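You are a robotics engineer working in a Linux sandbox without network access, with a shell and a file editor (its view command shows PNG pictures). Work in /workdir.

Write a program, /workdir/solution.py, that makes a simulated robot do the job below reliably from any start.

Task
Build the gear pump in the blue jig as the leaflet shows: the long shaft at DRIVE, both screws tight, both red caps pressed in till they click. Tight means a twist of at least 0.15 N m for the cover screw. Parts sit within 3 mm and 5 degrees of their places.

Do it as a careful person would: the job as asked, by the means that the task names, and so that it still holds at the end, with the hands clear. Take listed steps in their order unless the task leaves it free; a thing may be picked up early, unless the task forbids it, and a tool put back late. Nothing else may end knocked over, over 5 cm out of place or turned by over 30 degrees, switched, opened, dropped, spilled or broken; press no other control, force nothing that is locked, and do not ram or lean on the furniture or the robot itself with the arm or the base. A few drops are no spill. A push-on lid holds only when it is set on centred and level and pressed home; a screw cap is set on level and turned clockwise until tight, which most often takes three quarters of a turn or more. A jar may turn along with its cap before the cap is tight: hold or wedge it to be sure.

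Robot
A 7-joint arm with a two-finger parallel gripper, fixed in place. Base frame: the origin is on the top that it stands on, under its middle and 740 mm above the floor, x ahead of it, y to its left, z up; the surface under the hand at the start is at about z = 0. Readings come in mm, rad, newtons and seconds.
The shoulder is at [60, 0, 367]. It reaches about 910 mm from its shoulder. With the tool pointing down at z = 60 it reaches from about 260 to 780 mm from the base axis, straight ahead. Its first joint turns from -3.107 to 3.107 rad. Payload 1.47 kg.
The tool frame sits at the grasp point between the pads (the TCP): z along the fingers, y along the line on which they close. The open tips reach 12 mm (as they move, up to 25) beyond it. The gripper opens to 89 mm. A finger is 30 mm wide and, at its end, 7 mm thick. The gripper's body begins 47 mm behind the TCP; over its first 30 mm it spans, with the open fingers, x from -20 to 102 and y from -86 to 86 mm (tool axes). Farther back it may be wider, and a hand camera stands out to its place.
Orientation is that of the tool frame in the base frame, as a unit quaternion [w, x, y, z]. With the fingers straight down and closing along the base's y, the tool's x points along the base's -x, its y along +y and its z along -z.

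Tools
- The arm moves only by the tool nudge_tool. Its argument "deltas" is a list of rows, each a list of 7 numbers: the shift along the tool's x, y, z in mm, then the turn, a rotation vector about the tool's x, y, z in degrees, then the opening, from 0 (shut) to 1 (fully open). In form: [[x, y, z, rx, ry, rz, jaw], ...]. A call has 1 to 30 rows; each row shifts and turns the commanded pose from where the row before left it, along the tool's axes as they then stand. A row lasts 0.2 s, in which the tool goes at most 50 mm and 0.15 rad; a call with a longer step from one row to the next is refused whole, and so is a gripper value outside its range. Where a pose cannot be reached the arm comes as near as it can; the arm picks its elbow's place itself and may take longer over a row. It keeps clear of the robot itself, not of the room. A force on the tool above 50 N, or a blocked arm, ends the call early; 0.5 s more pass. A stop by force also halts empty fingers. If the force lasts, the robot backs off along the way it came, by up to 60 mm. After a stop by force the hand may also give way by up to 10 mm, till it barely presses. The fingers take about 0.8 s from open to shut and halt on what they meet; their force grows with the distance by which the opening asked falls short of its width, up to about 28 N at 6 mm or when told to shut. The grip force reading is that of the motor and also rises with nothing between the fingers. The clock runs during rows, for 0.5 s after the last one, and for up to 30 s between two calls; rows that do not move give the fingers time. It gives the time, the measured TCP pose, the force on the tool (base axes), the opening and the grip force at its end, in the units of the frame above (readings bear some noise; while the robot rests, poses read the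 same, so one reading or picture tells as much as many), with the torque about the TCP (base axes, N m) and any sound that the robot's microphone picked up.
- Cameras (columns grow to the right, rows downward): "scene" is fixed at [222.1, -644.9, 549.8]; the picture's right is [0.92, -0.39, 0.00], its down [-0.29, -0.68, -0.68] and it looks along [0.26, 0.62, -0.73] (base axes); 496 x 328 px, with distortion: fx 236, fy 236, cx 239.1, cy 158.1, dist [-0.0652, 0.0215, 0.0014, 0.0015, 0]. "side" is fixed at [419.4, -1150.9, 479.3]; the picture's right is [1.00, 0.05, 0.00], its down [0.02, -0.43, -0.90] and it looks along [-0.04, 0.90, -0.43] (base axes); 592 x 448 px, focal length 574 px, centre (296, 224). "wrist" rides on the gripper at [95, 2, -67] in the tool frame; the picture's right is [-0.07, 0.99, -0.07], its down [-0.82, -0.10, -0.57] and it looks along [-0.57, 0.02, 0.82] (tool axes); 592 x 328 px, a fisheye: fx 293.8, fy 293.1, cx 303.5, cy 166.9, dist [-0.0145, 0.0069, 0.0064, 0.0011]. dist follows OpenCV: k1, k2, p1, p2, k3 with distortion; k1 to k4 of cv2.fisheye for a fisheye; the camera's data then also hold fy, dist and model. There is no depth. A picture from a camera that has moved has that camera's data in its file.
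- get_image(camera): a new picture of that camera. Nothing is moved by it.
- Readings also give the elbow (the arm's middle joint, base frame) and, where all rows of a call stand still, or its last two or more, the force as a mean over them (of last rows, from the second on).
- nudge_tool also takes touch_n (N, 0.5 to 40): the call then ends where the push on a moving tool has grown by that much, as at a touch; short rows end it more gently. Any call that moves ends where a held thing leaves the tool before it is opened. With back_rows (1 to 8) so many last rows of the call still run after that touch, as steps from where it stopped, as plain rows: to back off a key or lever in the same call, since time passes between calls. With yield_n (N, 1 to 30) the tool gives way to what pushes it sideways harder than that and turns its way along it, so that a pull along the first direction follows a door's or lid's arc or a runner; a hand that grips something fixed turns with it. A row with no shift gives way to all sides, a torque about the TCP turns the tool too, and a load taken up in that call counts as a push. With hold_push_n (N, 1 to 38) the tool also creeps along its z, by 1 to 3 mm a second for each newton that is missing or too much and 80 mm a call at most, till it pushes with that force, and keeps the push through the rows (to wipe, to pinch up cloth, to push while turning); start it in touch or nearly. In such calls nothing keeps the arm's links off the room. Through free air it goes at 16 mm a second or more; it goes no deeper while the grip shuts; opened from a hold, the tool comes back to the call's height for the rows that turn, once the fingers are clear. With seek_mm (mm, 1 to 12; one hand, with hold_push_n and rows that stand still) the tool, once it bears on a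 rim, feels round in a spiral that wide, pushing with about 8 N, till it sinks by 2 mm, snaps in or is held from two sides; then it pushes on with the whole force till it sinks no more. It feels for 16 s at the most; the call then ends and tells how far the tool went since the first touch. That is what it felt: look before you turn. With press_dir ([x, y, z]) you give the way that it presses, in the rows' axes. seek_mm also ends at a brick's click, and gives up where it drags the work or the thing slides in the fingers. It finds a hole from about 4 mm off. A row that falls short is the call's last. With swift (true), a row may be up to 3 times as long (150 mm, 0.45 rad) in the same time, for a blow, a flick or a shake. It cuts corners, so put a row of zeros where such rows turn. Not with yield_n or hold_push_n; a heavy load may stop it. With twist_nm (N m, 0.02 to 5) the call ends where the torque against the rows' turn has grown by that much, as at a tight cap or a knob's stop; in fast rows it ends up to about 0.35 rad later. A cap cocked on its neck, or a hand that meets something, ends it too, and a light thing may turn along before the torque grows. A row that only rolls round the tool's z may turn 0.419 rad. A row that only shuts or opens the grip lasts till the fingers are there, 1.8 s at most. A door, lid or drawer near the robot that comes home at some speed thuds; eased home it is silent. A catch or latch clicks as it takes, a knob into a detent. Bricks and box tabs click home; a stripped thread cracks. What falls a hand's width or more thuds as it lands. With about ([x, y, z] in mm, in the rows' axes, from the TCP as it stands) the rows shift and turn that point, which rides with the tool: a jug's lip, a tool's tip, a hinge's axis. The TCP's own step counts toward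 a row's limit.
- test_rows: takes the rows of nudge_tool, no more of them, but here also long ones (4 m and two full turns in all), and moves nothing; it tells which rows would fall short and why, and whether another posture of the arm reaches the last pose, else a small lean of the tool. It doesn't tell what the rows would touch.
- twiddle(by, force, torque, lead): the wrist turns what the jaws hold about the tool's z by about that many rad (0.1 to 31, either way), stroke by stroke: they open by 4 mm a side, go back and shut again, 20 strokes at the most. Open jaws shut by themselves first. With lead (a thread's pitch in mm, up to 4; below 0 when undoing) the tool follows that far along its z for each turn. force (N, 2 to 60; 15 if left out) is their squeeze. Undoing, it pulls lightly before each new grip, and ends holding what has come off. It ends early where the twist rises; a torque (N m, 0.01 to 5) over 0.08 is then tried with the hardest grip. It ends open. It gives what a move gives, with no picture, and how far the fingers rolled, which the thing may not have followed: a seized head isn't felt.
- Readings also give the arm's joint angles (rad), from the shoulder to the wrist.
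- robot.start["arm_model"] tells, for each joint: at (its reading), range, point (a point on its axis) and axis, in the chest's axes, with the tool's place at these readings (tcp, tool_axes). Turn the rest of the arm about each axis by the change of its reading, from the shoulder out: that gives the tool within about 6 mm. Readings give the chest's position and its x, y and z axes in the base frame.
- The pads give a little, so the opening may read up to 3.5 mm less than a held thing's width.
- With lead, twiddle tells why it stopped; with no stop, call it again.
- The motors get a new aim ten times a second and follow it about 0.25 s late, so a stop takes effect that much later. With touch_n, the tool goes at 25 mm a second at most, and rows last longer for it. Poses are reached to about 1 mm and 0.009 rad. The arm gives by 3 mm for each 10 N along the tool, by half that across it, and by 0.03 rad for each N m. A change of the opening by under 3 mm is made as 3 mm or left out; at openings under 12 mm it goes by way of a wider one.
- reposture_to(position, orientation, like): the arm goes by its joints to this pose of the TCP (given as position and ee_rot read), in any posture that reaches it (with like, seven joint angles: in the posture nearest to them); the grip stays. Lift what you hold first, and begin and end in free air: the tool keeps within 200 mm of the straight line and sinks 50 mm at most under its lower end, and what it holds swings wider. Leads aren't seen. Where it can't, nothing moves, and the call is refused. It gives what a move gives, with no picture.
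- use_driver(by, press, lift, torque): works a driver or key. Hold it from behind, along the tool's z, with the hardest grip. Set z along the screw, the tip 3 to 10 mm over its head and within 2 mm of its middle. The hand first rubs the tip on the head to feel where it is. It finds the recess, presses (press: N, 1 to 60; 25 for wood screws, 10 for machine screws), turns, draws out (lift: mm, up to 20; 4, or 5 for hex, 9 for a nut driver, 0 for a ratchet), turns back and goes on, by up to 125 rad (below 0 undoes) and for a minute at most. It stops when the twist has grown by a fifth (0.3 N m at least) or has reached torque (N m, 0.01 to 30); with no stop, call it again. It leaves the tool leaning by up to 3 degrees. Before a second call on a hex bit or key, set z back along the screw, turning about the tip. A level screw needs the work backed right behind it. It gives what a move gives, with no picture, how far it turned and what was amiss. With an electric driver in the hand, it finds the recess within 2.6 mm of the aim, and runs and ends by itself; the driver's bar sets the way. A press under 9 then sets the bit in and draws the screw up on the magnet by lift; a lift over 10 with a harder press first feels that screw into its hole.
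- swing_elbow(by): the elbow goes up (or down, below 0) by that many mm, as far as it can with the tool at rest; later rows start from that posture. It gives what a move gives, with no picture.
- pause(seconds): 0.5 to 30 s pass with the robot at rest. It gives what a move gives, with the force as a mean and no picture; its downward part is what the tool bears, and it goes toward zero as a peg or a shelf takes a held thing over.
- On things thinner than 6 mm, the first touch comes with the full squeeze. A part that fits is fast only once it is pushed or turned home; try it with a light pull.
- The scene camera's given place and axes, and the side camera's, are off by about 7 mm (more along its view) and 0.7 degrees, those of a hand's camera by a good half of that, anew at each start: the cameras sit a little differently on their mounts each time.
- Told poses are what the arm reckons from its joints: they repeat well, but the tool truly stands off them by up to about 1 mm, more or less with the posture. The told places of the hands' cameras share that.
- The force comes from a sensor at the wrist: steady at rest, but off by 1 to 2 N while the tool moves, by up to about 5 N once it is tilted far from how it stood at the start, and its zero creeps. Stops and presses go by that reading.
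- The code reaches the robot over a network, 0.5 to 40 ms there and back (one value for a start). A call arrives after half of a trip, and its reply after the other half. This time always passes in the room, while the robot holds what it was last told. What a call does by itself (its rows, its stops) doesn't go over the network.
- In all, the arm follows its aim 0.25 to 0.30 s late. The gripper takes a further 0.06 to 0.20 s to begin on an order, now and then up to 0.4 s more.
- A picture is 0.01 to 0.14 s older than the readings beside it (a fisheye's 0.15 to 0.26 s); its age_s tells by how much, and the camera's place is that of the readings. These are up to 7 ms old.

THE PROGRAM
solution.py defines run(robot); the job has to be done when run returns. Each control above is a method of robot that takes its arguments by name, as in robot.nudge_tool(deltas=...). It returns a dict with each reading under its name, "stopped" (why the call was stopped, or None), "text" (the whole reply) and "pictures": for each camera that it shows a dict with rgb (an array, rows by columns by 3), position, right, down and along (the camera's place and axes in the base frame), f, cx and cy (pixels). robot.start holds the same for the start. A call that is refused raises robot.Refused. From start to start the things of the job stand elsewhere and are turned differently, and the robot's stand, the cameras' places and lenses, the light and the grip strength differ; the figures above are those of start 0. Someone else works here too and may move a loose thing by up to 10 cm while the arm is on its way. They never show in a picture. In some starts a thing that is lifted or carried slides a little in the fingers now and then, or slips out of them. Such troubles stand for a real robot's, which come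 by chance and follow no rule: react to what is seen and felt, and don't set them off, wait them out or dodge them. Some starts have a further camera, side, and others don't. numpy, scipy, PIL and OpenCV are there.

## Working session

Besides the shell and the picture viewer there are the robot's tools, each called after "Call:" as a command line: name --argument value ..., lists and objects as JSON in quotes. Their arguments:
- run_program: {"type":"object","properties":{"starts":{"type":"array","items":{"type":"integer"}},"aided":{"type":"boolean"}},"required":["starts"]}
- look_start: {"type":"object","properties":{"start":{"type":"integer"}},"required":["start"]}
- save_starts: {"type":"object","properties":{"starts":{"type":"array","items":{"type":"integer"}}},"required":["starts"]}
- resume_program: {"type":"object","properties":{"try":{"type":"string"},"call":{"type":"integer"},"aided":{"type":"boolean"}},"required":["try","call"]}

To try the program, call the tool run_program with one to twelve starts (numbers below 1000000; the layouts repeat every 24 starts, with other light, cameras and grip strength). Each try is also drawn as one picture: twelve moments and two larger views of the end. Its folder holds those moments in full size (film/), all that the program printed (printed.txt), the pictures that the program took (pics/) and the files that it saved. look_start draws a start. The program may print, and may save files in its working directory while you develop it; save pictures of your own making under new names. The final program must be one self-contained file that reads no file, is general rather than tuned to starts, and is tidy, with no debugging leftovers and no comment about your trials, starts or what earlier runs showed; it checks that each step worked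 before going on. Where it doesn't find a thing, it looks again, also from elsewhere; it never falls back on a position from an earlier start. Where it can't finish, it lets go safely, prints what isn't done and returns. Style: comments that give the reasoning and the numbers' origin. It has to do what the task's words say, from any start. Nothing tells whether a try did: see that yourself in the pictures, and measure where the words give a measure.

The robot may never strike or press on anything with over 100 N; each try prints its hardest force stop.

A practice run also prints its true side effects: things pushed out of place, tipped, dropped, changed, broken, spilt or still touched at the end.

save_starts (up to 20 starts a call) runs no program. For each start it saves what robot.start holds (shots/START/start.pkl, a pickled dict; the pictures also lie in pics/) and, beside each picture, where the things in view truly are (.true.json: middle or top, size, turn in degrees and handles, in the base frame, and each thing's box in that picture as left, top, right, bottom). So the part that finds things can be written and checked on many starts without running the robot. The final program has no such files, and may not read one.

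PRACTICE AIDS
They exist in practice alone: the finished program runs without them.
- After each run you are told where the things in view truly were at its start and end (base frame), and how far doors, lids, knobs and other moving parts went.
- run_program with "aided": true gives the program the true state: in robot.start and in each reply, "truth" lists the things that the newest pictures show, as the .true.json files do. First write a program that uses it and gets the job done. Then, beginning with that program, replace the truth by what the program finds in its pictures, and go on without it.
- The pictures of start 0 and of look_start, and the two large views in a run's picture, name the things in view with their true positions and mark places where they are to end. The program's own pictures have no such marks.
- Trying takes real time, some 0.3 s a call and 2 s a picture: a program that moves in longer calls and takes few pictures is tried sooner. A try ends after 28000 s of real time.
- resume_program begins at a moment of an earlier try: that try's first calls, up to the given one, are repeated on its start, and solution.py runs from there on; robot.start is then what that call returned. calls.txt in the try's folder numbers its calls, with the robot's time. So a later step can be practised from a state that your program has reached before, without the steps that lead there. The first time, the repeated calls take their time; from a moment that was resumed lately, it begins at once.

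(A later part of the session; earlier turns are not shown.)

View /workdir/runs/057_start97/film.png

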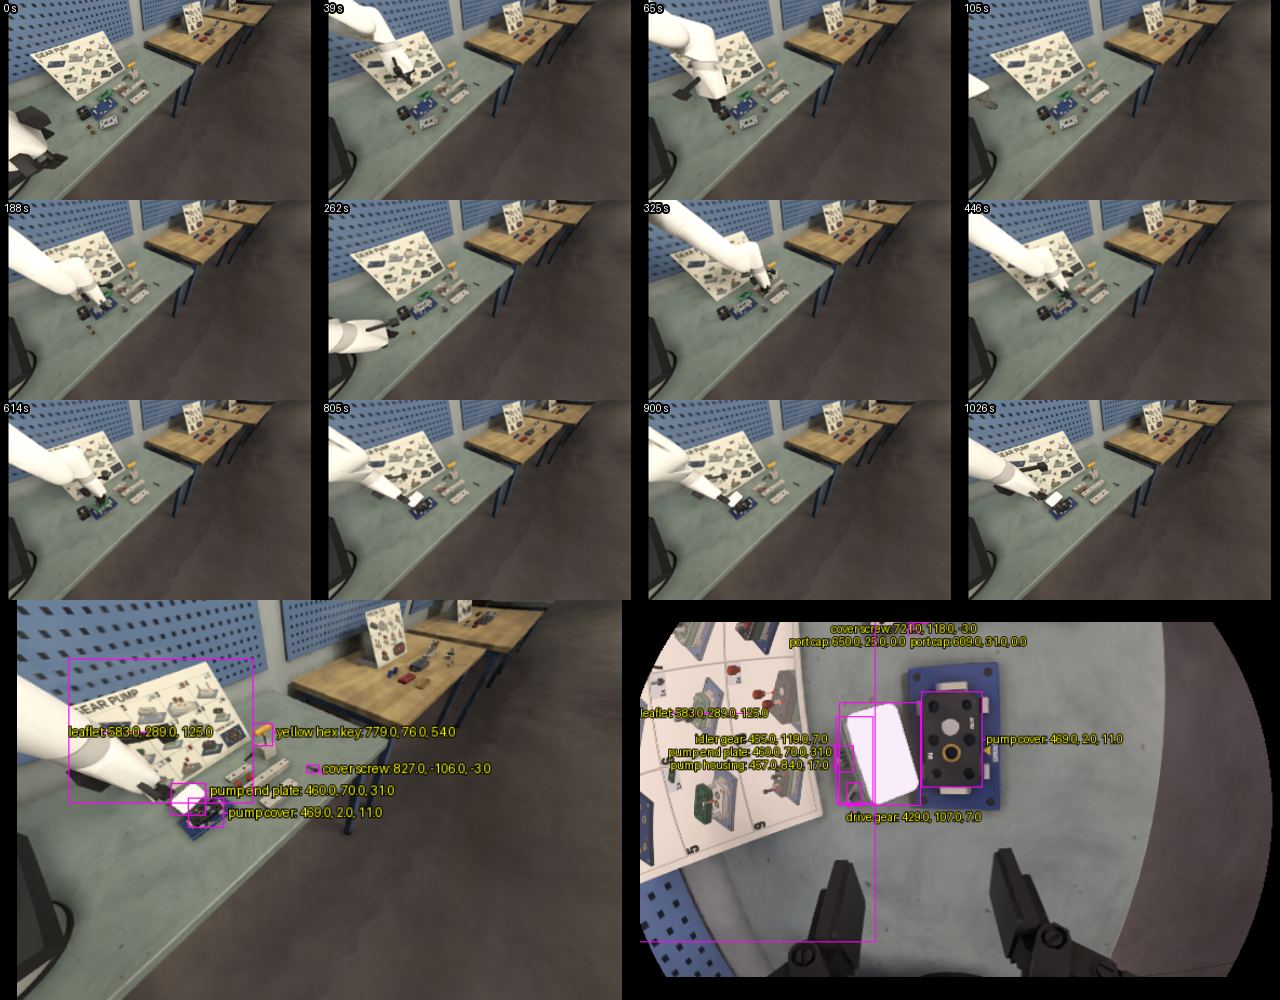

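```bash
cd /workdir; cp solution.py v/solution_057.py; ls runs/057_start97/pics | grep wrist.png | tr '\n' ' ' | sed 's/_wrist.png//g'; echo; ls runs/057_start109/pics | grep wrist.png | tr '\n' ' ' | sed 's/_wrist.png//g' | cut -c1-600; echo; cat runs/057_start97/pics/$(ls runs/057_start97/pics | grep wrist.json | sed -n 10p) | tr -d ' \n' | cut -c1-500; ls runs/057_start97/film; head -5 runs/057_start97/calls.txt; grep -n "def sheet" -A8 ds.py
```

```text
000 006 009 014 019 023 028 033 046 052 055 060 065 070 075 079 084 089 094 099 102 107 112 116 123 131 145 149 153 158 166 192 196 201 205 213 239 243 247 258 278 283 287 298 336 340 344 350 358 380 384 388 395 402 417 421 425 432 448 453 459 466 485 489 493 500 506 510 517 522 527 531 537 541 547 558 575 580 584 588 592 597 601 606 610 614 618 622 626 632 636 641 645 650 654 659 663 667 671 675 679 685 689 694 698 703 707 711 716 720 724 
000 004 032 037 042 046 051 056 069 074 079 083 088 093 098 103 108 113 1141 1146 1152 1160 118 123 1273 1277 1281 1288 128 134 139 1402 1406 1410 1419 1423 1427 1432 1436 1443 146 1559 155 1563 1567 1575 1690 1696 169 1702 1710 174 178 1826 1830 1834 183 1842 190 1956 1960 1964 1972 2087 2091 2097 2104 219 2218 2222 2226 2234 223 227 2348 234 2352 2357 2365 242 2480 2485 2489 2497 2611 2615 2619 2627 270 2740 2744 2748 2755 275 279 2871 2875 2880 2887 291 313 317 322 333 366 377 382 386 392 401 528 533 538 545 697 701 705 713 836 840 847 855 973 978 985 993 

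{"position":[678.1,-91.3,278.2],"right":[-0.2148,-0.9744,0.0663],"down":[-0.9708,0.2205,0.0951],"along":[-0.1072,-0.044,-0.9932],"f":260.5,"cx":282.7,"cy":173.3,"fy":259.9,"dist":[0.0111,0.002,0.0068,0.0015],"model":"fisheye","age_s":0.195}
00_0s.png
01_39s.png
02_65s.png
03_105s.png
04_188s.png
05_262s.png
06_325s.png
07_446s.png
08_614s.png
09_805s.png
10_900s.png
11_1026s.png
1 1.6 s nudge_tool
2 4.9 s reposture_to
3 5.9 s nudge_tool
4 6.7 s nudge_tool
5 6.8 s get_image
18:def sheet(ims,n,name='a.png'):
19-    ims=list(ims)
20-    while len(ims)%n: ims.append(ims[0]*0)
21-    save(name,np.vstack([np.hstack(ims[k:k+n]) for k in range(0,len(ims),n)]))
22-NAMES={'pump end plate':END_PLATE,'pump housing':HOUSING,'pump cover':COVER,'drive gear':DRIVE_GEAR,'idler gear':IDLER_GEAR,'bearing bush':BUSH,'pump dowel':DOWEL,'cover screw':SCREW,'port cap':CAP,'yellow hex key':KEY}
```

```bash
cd /workdir; ls; ls -d */057* 2>/dev/null | head -20; wc -l src/*.py; cat ds.py | head -60
```

```text
__pycache__
ba0.py
base0.py
bg
build.py
crop.py
dev
ds.py
e1.py
e2.py
e3.py
e4.py
e5.py
e6.py
e7.py
e90.py
e91.py
ed.py
ev
exp0.py
fitc.py
kin0.py
lg
lint.py
main.py
mont.py
mount0.npy
par
pics
rl.py
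runs
rv.py
shots
sim2d.py
solution.py
src
start0
t1.py
t10.py
t11.py
t12.py
t13.py
t14.py
t15.py
t16.py
t17.py
t18.py
t19.py
t2.py
t20.py
t21.py
t22.py
t23.py
t24.py
t25.py
t26.py
t27.py
t28.py
t29.py
t3.py
t30.py
t31.py
t32.py
t33.py
t34.py
t35.py
t36.py
t37.py
t38.py
t39.py
t4.py
t40.py
t41.py
t42.py
t43.py
t44.py
t45.py
t46.py
t47.py
t48.py
t49.py
t5.py
t50.py
t51.py
t52.py
t53.py
t54.py
t55.py
t56.py
t57.py
t58.py
t59.py
t6.py
t60.py
t61.py
t62.py
t63.py
t64.py
t65.py
t66.py
t67.py
t68.py
t69.py
t7.py
t70.py
t71.py
t72.py
t73.py
t74.py
t75.py
t8.py
t9.py
tn
tools.py
tr.py
tv
v
zoom.py
runs/057_start100
runs/057_start101
runs/057_start102
runs/057_start104
runs/057_start106
runs/057_start107
runs/057_start108
runs/057_start109
runs/057_start97
runs/057_start98
   153 src/01_geometry.py
   201 src/02_parts.py
   399 src/03_robot.py
   269 src/04_camera.py
   188 src/05_search.py
   201 src/06_bench.py
   260 src/07_looking.py
   350 src/08_grips.py
   462 src/09_hand.py
   247 src/10_job.py
  2730 total
import pickle,glob,numpy as np,cv2
from main import *
np.set_printoptions(precision=2, suppress=True, linewidth=160)
SETS=sorted(glob.glob('/workdir/runs/01[89]_start*/set.pkl')+glob.glob('/workdir/runs/02[0]_start*/set.pkl'))
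def load(f):
    S=pickle.load(open(f,'rb')); x=S['x']; S['jig']=shift(x[0],x[1],S['zt'])@spin('z',x[3]); S['mount']=twist(x[4:]); S['name']=f.split('/')[-2]
    for d in S['data']: d['v']=View(d['P'],S['mount'],(d['T'],d['w']))
    return S
def gam(rgb,g=0.7): return (255*(rgb/255.)**g).astype(np.uint8)
def save(name,rgb): cv2.imwrite('/workdir/v/'+name,np.ascontiguousarray(rgb[...,::-1]))

def draw(v,kind,pose,size=160,extra=None):
    e=kind.edges(point(inverse(pose),*v.eye)); px=v.project(place(pose,e[:,:3])); c=(px.min(0)+px.max(0))/2; r=np.ptp(px,axis=0).max()/2*1.15+5; k=size/2/r
    im=cv2.warpAffine(gam(v.picture['rgb']),np.array([[k,0,size/2-k*c[0]],[0,k,size/2-k*c[1]]]),(size,size),flags=cv2.INTER_CUBIC)
    for p,s in zip((px-c)*k+size/2,v.shows(px)): cv2.circle(im,tuple(np.round(p*16).astype(int).tolist()),10,(0,255,255) if s else (255,0,255),-1,cv2.LINE_AA,4)
    if extra: cv2.putText(im,extra,(2,11),0,.38,(255,255,0),1,cv2.LINE_AA)
    return im
def sheet(ims,n,name='a.png'):
    ims=list(ims)
    while len(ims)%n: ims.append(ims[0]*0)
    save(name,np.vstack([np.hstack(ims[k:k+n]) for k in range(0,len(ims),n)]))
NAMES={'pump end plate':END_PLATE,'pump housing':HOUSING,'pump cover':COVER,'drive gear':DRIVE_GEAR,'idler gear':IDLER_GEAR,'bearing bush':BUSH,'pump dowel':DOWEL,'cover screw':SCREW,'port cap':CAP,'yellow hex key':KEY}
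```

```bash
cd /workdir; cat src/10_job.py
```

```text
# ---------------------------------------------------------------------------------------------
# The job
# ---------------------------------------------------------------------------------------------
# In the pump's frame, which is the end plate's (for the key, in the jig's):
#   seat    where the part's frame ends up      mouth   the height at which its underside can first catch
#   proud   how far above the seat it stands when it has merely dropped in
#   push    the most force while it is held     slack   how far short of its depth it may be let go
#   spot    where the fingertips press it home  tamp    and with what force
Step = namedtuple("Step", "kind seat mouth proud push slack spot tamp")

BODY_STEPS = (
    [Step(END_PLATE, (0, 0, 0), 10, 0, 10, 3, (0, 0, 18), 8)]
    + [Step(BUSH, (x, 0, 4), 18, 0, 14, 4.3, (x, 0, 18), 42) for x in (DRIVE_X, -DRIVE_X)]
    + [Step(DOWEL, (x, y, 4), 18, 0, 20, 9, (x, y, 46), 44) for x, y in Slab.DOWEL_HOLES]
    + [Step(HOUSING, (0, 0, 18), 46, 0, 16, 3, (0, 19, 36), 12),
       Step(DRIVE_GEAR, (DRIVE_X, 0, 6), 36, 0, 9, 3, (DRIVE_X, 0, 73.6), 10),
       Step(IDLER_GEAR, (-DRIVE_X, 0, 6), 36, 0, 4, 3, (-DRIVE_X, 0, 47.6), 10),
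       Step(COVER, (0, 0, 36), 73.6, 0, 16, 3, (-DRIVE_X, 0, 36 + BOSS_TOP), 15)])
SCREW_STEPS = [Step(SCREW, (x, y, 12), 52, 5, 3, 8, (x, y, 60), 0) for x, y in Slab.SCREW_HOLES]
# The port on the leaflet's side comes first: the hand has to reach it across the other one.
CAP_STEPS = [Step(CAP, (x, y, 44), 52, 1.3, 4, 1.5, (x, y, 64), 42) for x, y in PORTS[::-1]]
STEPS = BODY_STEPS + SCREW_STEPS + CAP_STEPS
KEY_BACK = Step(KEY, (310, 75, -6), 40, 0, 6, 12, None, 0)


class Job:
    def __init__(self, robot):
        self.arm = Arm(robot)
        self.eye = Eye(self.arm)
        self.hand = Hand(self.arm, self.eye)
        self.placed = {}        # the part that has been put in for a step
        self.clicked = set()
        self.done = set()

    @property
    def bench(self):
        return self.eye.bench

    def persist(self, action, what, attempts=3):
        """Each new attempt comes at the work from another side."""
        for _, self.arm.favour in zip(range(attempts), itertools.cycle((0, 0, 50, -50, 100, -100))):
            try:
                return action()
            except Setback as trouble:
                print(f"{what}: {trouble}")
        raise CannotFinish(f"{what}: no success in {attempts} attempts")

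    def build(self):
        self.persist(self.eye.set_up, "finding the jig and the parts")
        for step in STEPS:
            self.persist(lambda: self.fit(step), step.kind.name, 20)
            if step is SCREW_STEPS[-1]:
                self.persist(self.tighten_screws, "tightening the screws", 14)
                self.persist(self.put_key_back, KEY.name, 6)

    def fit(self, step):
        """Gets a part into that step's seat. Returns how far it stands proud."""
        self.clear_hand()
        for _ in range(6):
            if step in self.placed:
                return self.secure(step)
            self.advance(self.eye.find(step.kind), step)
        raise Setback("it was moved again and again without coming to lie well")

    def advance(self, part, step):
        """One move that brings the part into its seat, or to where it is easier to take."""
        move = self.choose_move(part, step)
        if not move:
            return self.make_room(part)
        self.hand.take(part, move)
        if not move.step:
            return self.hand.lay_down()
        seat = self.hand.insert()
        if move.step is step and step is not KEY_BACK:
            part.seat, self.placed[step] = seat, part

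    def make_room(self, part):
        """For a part that the fingers cannot get round: a close neighbour is laid elsewhere, or the part is shoved."""
        for other in self.eye.loose_parts():
            if other is not part and other.seen and other.seen.floor == -np.inf and other.is_near(part.where):
                goals = self.resting_goals(other.kind, other.seen.pose)
                move = Planner(self.arm, self.bench.room(other)).move(other.seen, goals)
                if move:
                    self.hand.take(other, move)
                    return self.hand.lay_down()
        self.hand.rake(part, *Planner(self.arm, self.bench.room(part)).rake(part.seen, self.bench.top))

    def clear_hand(self):
        """After a setback: puts down what is still held, or notes where it was lost."""
        part, move = self.hand.part, self.hand.move
        if part and not len(self.arm.load):
            part.where, self.hand.part = np.r_[self.arm.pose[:2, 3], self.bench.jig[2, 3]], None
        elif part and self.hand.driver:
            self.hand.stow_key()
        elif part:
            goals = self.resting_goals(part.kind, move.pose)
            placing = Planner(self.arm, self.bench.room()).placing(move.grip, move.width, goals)
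            if not placing:
                raise Setback("there is nowhere to put the part down")
            self.hand.move = move._replace(goal=placing[0])
            self.hand.lay_down()

    def choose_move(self, part, step):
        """Straight into the pump if any grip allows it; else stood up, or laid where there is more room."""
        kind, pose = part.kind, part.seen.pose
        choices = [self.seat_goals(step)]
        planner = Planner(self.arm, self.bench.room(part))
        if tilt_of(pose) > 20 and step is CAP_STEPS[0]:
            # Level fingers may not get past the drive shaft. Stood in the other port, the cap can be taken from above.
            choices.append(self.seat_goals(CAP_STEPS[1]))
        if tilt_of(pose) > 20 and kind not in (SCREW, KEY):
            # The squat bush settles onto its end from up to 52 degrees.
            tilts = (15, -15, 32, -32) if kind is BUSH else (0,)
            choices += [self.resting_goals(kind, spin("y", tilt)) for tilt in tilts]
        if tilt_of(pose) > 160:
            # What stands on its head is first laid on its side.
            tilts = (120, -120) if kind is CAP else (90, -90)
            choices += [self.resting_goals(kind, spin("y", tilt)) for tilt in tilts]
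        choices.append(self.resting_goals(kind, pose))
        return next(filter(None, (planner.move(part.seen, goals) for goals in choices)), None)

    def seat_goals(self, step):
        kind = step.kind
        yaws = np.arange(0, 360, kind.period if isinstance(kind, Slab) or kind is IDLER_GEAR else 10.0)
        if kind is IDLER_GEAR:
            # A tooth of one gear faces a gap of the other, and they turn opposite ways.
            drive = next(part for part in self.bench.parts if part.kind is DRIVE_GEAR)
            yaws = yaws + Gear.period / 2 - heading_of(drive.seat)
        costs = np.zeros(len(yaws))
        if kind is KEY:
            # Its handle goes back along the holder, as it was.
            costs = np.abs(wrap(yaws - 90, 180)) / 4 + np.abs(wrap(yaws - 90)) / 30
        poses = self.bench.frame_of(kind) @ raised(shift(*step.seat), step.proud) @ spin("z", yaws)
        # It has to be in far enough to stand by itself.
        short = {BUSH: 8.6, DOWEL: 4, IDLER_GEAR: 3, SCREW: 20, CAP: 2.5, KEY: 10}.get(kind, 0)
        return Goals(poses, costs, short, step)

    def resting_goals(self, kind, pose):
        """Poses at free places on the bench: a slab flat, any other part tilted like this pose."""
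        room, shoulder = self.bench.room(), self.arm.chain.shoulder
        rest = rigid((0, 0, 0), np.eye(3) if isinstance(kind, Slab) else pose[:3, :3]) @ shift(0, 0, -kind.length / 2)
        rest = raised(rest, -place(rest, kind.skin)[:, 2].min())
        spots = list(Planner(self.arm, room).free_spots(self.bench.top))
        poses = np.concatenate([shift(*spot) @ spin("z", np.arange(0, 360, 15)) @ rest for spot in spots])
        # A lying part is handiest with its top pointing away from the shoulder, the cover turned as in the pump.
        inward = (poses[:, :2, 2] * unit((shoulder - point(poses))[:, :2])).sum(1)
        askew = np.abs(wrap(heading_of(poses) - heading_of(self.bench.pump))) * (kind is COVER)
        costs = np.repeat(np.arange(len(spots)), 24) / 2 + 2 * inward + np.maximum(0, askew - 90) / 30
        clear = room.headroom(place(poses, kind.skin), 12) > -1
        return Goals(poses[clear], costs[clear], 0.5, None)

    def secure(self, step):
        """Presses the part home and makes sure that it is there. A screw only has to stand in its hole."""
        part = self.placed[step]
        proud = self.tamp(step)
        shows = self.eye.inspect(part)
        there = -2.5 < proud < step.mouth - step.seat[2] - 1
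        high = proud > 1.8 + step.proud * (step.kind is SCREW)
        # A cocked part mostly slips home at a second pressing. If not, it is taken out again.
        part.pressed = there and high and not part.pressed
        if not part.pressed and ((high and self.hand.take_back(part)) or not (there and shows)):
            part.seat, part.where = None, point(self.bench.pump, *step.spot)
            del self.placed[step]
            raise Setback(f"it is not in its seat (felt {proud:+.1f} mm off its height)")
        if high:
            raise Setback(f"it stands {proud:.1f} mm proud")
        if step.kind is CAP and step not in self.clicked and proud > 0.5:
            raise Setback("it has not clicked")
        if step.kind is not SCREW:
            self.done.add(step)
        return proud

    def tamp(self, step):
        """Presses on the part with the shut fingertips. Returns how far it then stands above its seat."""
        arm, bench = self.arm, self.bench
        tool = Planner(arm, bench.room(self.placed[step])).touch(point(bench.pump, *step.spot))
        above = self.hand.hover(tool, 0, 30 if step.kind is SCREW else 20)
        arm.sounds = ""
        touched = arm.feel(raised(tool, -4), step=3)
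        lowest = arm.height
        if touched and step.kind is CAP:
            lowest = arm.press(step.tamp, tool[2, 3] - 2, arm.heard_click)
            if arm.heard_click():
                self.clicked.add(step)
        elif touched and step.tamp:
            lowest = arm.press(step.tamp, tool[2, 3] + 0.2)
        arm.move(above)
        return lowest - tool[2, 3]

    def tighten_screws(self):
        steps = [step for step in SCREW_STEPS if step not in self.done]
        heights = [self.fit(step) for step in steps]
        heads = [point(self.bench.pump, *step.spot) + [0, 0, height] for step, height in zip(steps, heights)]
        self.put_key_back()
        key = self.bench.key
        # Along its handle the key keeps the lean that it has in its holder; across, the jaws right it.
        hole = self.bench.jig @ shift(*KEY_BACK.seat)
        upright = hole @ spin("z", heading_of(inverse(hole) @ key.seen.pose))
        pivot = (KEY_BACK.mouth - KEY_BACK.seat[2]) / 2
        lean = np.degrees((inverse(upright) @ key.seen.pose)[1, 3] / (Key.HANDLE - pivot))
        key.seen.pose = upright @ shift(0, 0, pivot) @ spin("x", -lean) @ shift(0, 0, -pivot)
        move = Planner(self.arm, self.bench.room(key)).move(key.seen, self.seat_goals(KEY_BACK))
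        if not move:
            raise Setback("the hand cannot get at the key")
        self.hand.take(key, move._replace(opening=40))
        for step, head in zip(steps, heads):
            self.hand.drive(head)
            self.done.add(step)
        self.hand.stow_key()
        # A screw that binds on its way down would feel tight, too.
        for step in steps:
            if self.tamp(step) > 1.5:
                self.done.remove(step)
                raise Setback("a screw's head is not down on the cover")

    def put_key_back(self):
        """Sees to it that the key stands in its holder."""
        self.clear_hand()
        for _ in range(4):
            key = self.eye.find(KEY)
            if key.seen.floor > -np.inf:
                return
            self.advance(key, KEY_BACK)
        raise Setback("the key does not go back into its holder")

    def retire(self):
        """Leaves the hand empty, open and well above the bench."""
        try:
            self.persist(self.clear_hand, "putting the part down", 2)
        except CannotFinish:
            # As a last resort it is set down on whatever lies under it.
            with contextlib.suppress(Setback):
                self.arm.feel(raised(self.arm.pose, -self.arm.height), step=5)
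            self.hand.let_go()
        self.arm.move(raised(self.arm.pose, max(10, 200 - self.arm.height)))
        self.arm.jaws(60)


def run(robot):
    job = Job(robot)
    try:
        job.build()
        print("The pump is built.")
    except CannotFinish as trouble:
        left = [step.kind.name for step in STEPS if step not in job.done]
        print(f"Stopped: {trouble}. Not done: {', '.join(left)}.")
    job.retire()
```

```bash
cd /workdir; nproc; for d in runs/057_* runs/055_* runs/054_* runs/053_*; do echo $d $(stat -c '%w' $d | cut -c12-19) $(ls -lt --time-style=full-iso $d/pics 2>/dev/null | sed -n '2p;$p' | awk '{print substr($7,1,8)}' | tr '\n' ' ') $(stat -c '%y' $d/printed.txt | cut -c12-19) $(tail -1 $d/calls.txt | cut -c1-40); done
cat > t80.py <<'E'
import sys,cv2,numpy as np,glob
d=sys.argv[1]; ims=[]
for n in sys.argv[3:]:
    im=cv2.imread(f'runs/{d}/pics/{int(n):03d}_wrist.png'); im=(255*(im/255.)**.75).astype(np.uint8)
    im=cv2.resize(im,(494,274),interpolation=cv2.INTER_AREA); cv2.putText(im,n,(4,16),0,.6,(0,255,255),2); ims.append(im)
while len(ims)%4: ims.append(ims[0]*0)
cv2.imwrite('v/'+sys.argv[2],np.vstack([np.hstack(ims[k:k+4]) for k in range(0,len(ims),4)]))
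E
python3 t80.py 057_start97 a97.png 485 489 493 500 506 510 517 522 527 531 537 541 547 558 575 580
python3 t80.py 057_start109 a109.png 270 275 279 291 313 317 322 333 366 377 382 386 392 401 528 533
```

```text
2
runs/057_start100 13:14:52 00:00:00 00:00:00 13:57:27 980 1516.5 s nudge_tool
runs/057_start101 13:14:52 00:00:00 00:00:00 13:55:08 905 1407.0 s nudge_tool
runs/057_start102 13:14:30 00:00:00 00:00:00 13:55:23 877 1356.0 s nudge_tool
runs/057_start104 13:15:06 00:00:00 00:00:00 14:02:48 1008 1577.4 s nudge_tool
runs/057_start106 13:14:33 00:00:00 00:00:00 14:01:39 1007 1570.8 s nudge_tool
runs/057_start107 13:14:46 00:00:00 00:00:00 13:56:01 924 1393.2 s nudge_tool
runs/057_start108 13:14:52 00:00:00 00:00:00 13:58:52 934 1491.2 s nudge_tool
runs/057_start109 13:15:03 00:00:00 00:00:00 15:32:56 2903 3897.0 s nudge_tool
runs/057_start97 13:14:33 00:00:00 00:00:00 13:35:57 672 1026.4 s nudge_tool
runs/057_start98 13:14:32 00:00:00 00:00:00 14:05:52 1231 1893.0 s nudge_tool
runs/055_start81 10:05:08 00:00:00 00:00:00 11:02:48 1134 1852.0 s nudge_tool
runs/055_start82 10:04:47 00:00:00 00:00:00 10:48:18 960 1447.4 s nudge_tool
runs/055_start83 10:04:20 00:00:00 00:00:00 10:46:42 895 1388.9 s nudge_tool
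runs/055_start84 10:04:22 00:00:00 00:00:00 10:48:24 949 1477.0 s nudge_tool
runs/055_start85 10:04:49 00:00:00 00:00:00 11:16:38 1386 2225.8 s nudge_tool
runs/055_start86 10:05:10 00:00:00 00:00:00 10:50:56 963 1494.0 s nudge_tool
runs/055_start87 10:04:47 00:00:00 00:00:00 10:48:39 952 1464.3 s nudge_tool
runs/055_start88 10:04:22 00:00:00 00:00:00 10:53:00 1081 1658.1 s nudge_tool
runs/055_start89 10:04:21 00:00:00 00:00:00 11:43:19 1713 2634.4 s nudge_tool
runs/055_start90 10:04:49 00:00:00 00:00:00 10:54:40 1038 1615.2 s nudge_tool
runs/054_start74 09:53:34 00:00:00 00:00:00 10:01:19 1413 2133.1 s reposture_to
runs/053_start74 09:39:04 00:00:00 00:00:00 09:47:32 1460 2149.3 s nudge_tool
```

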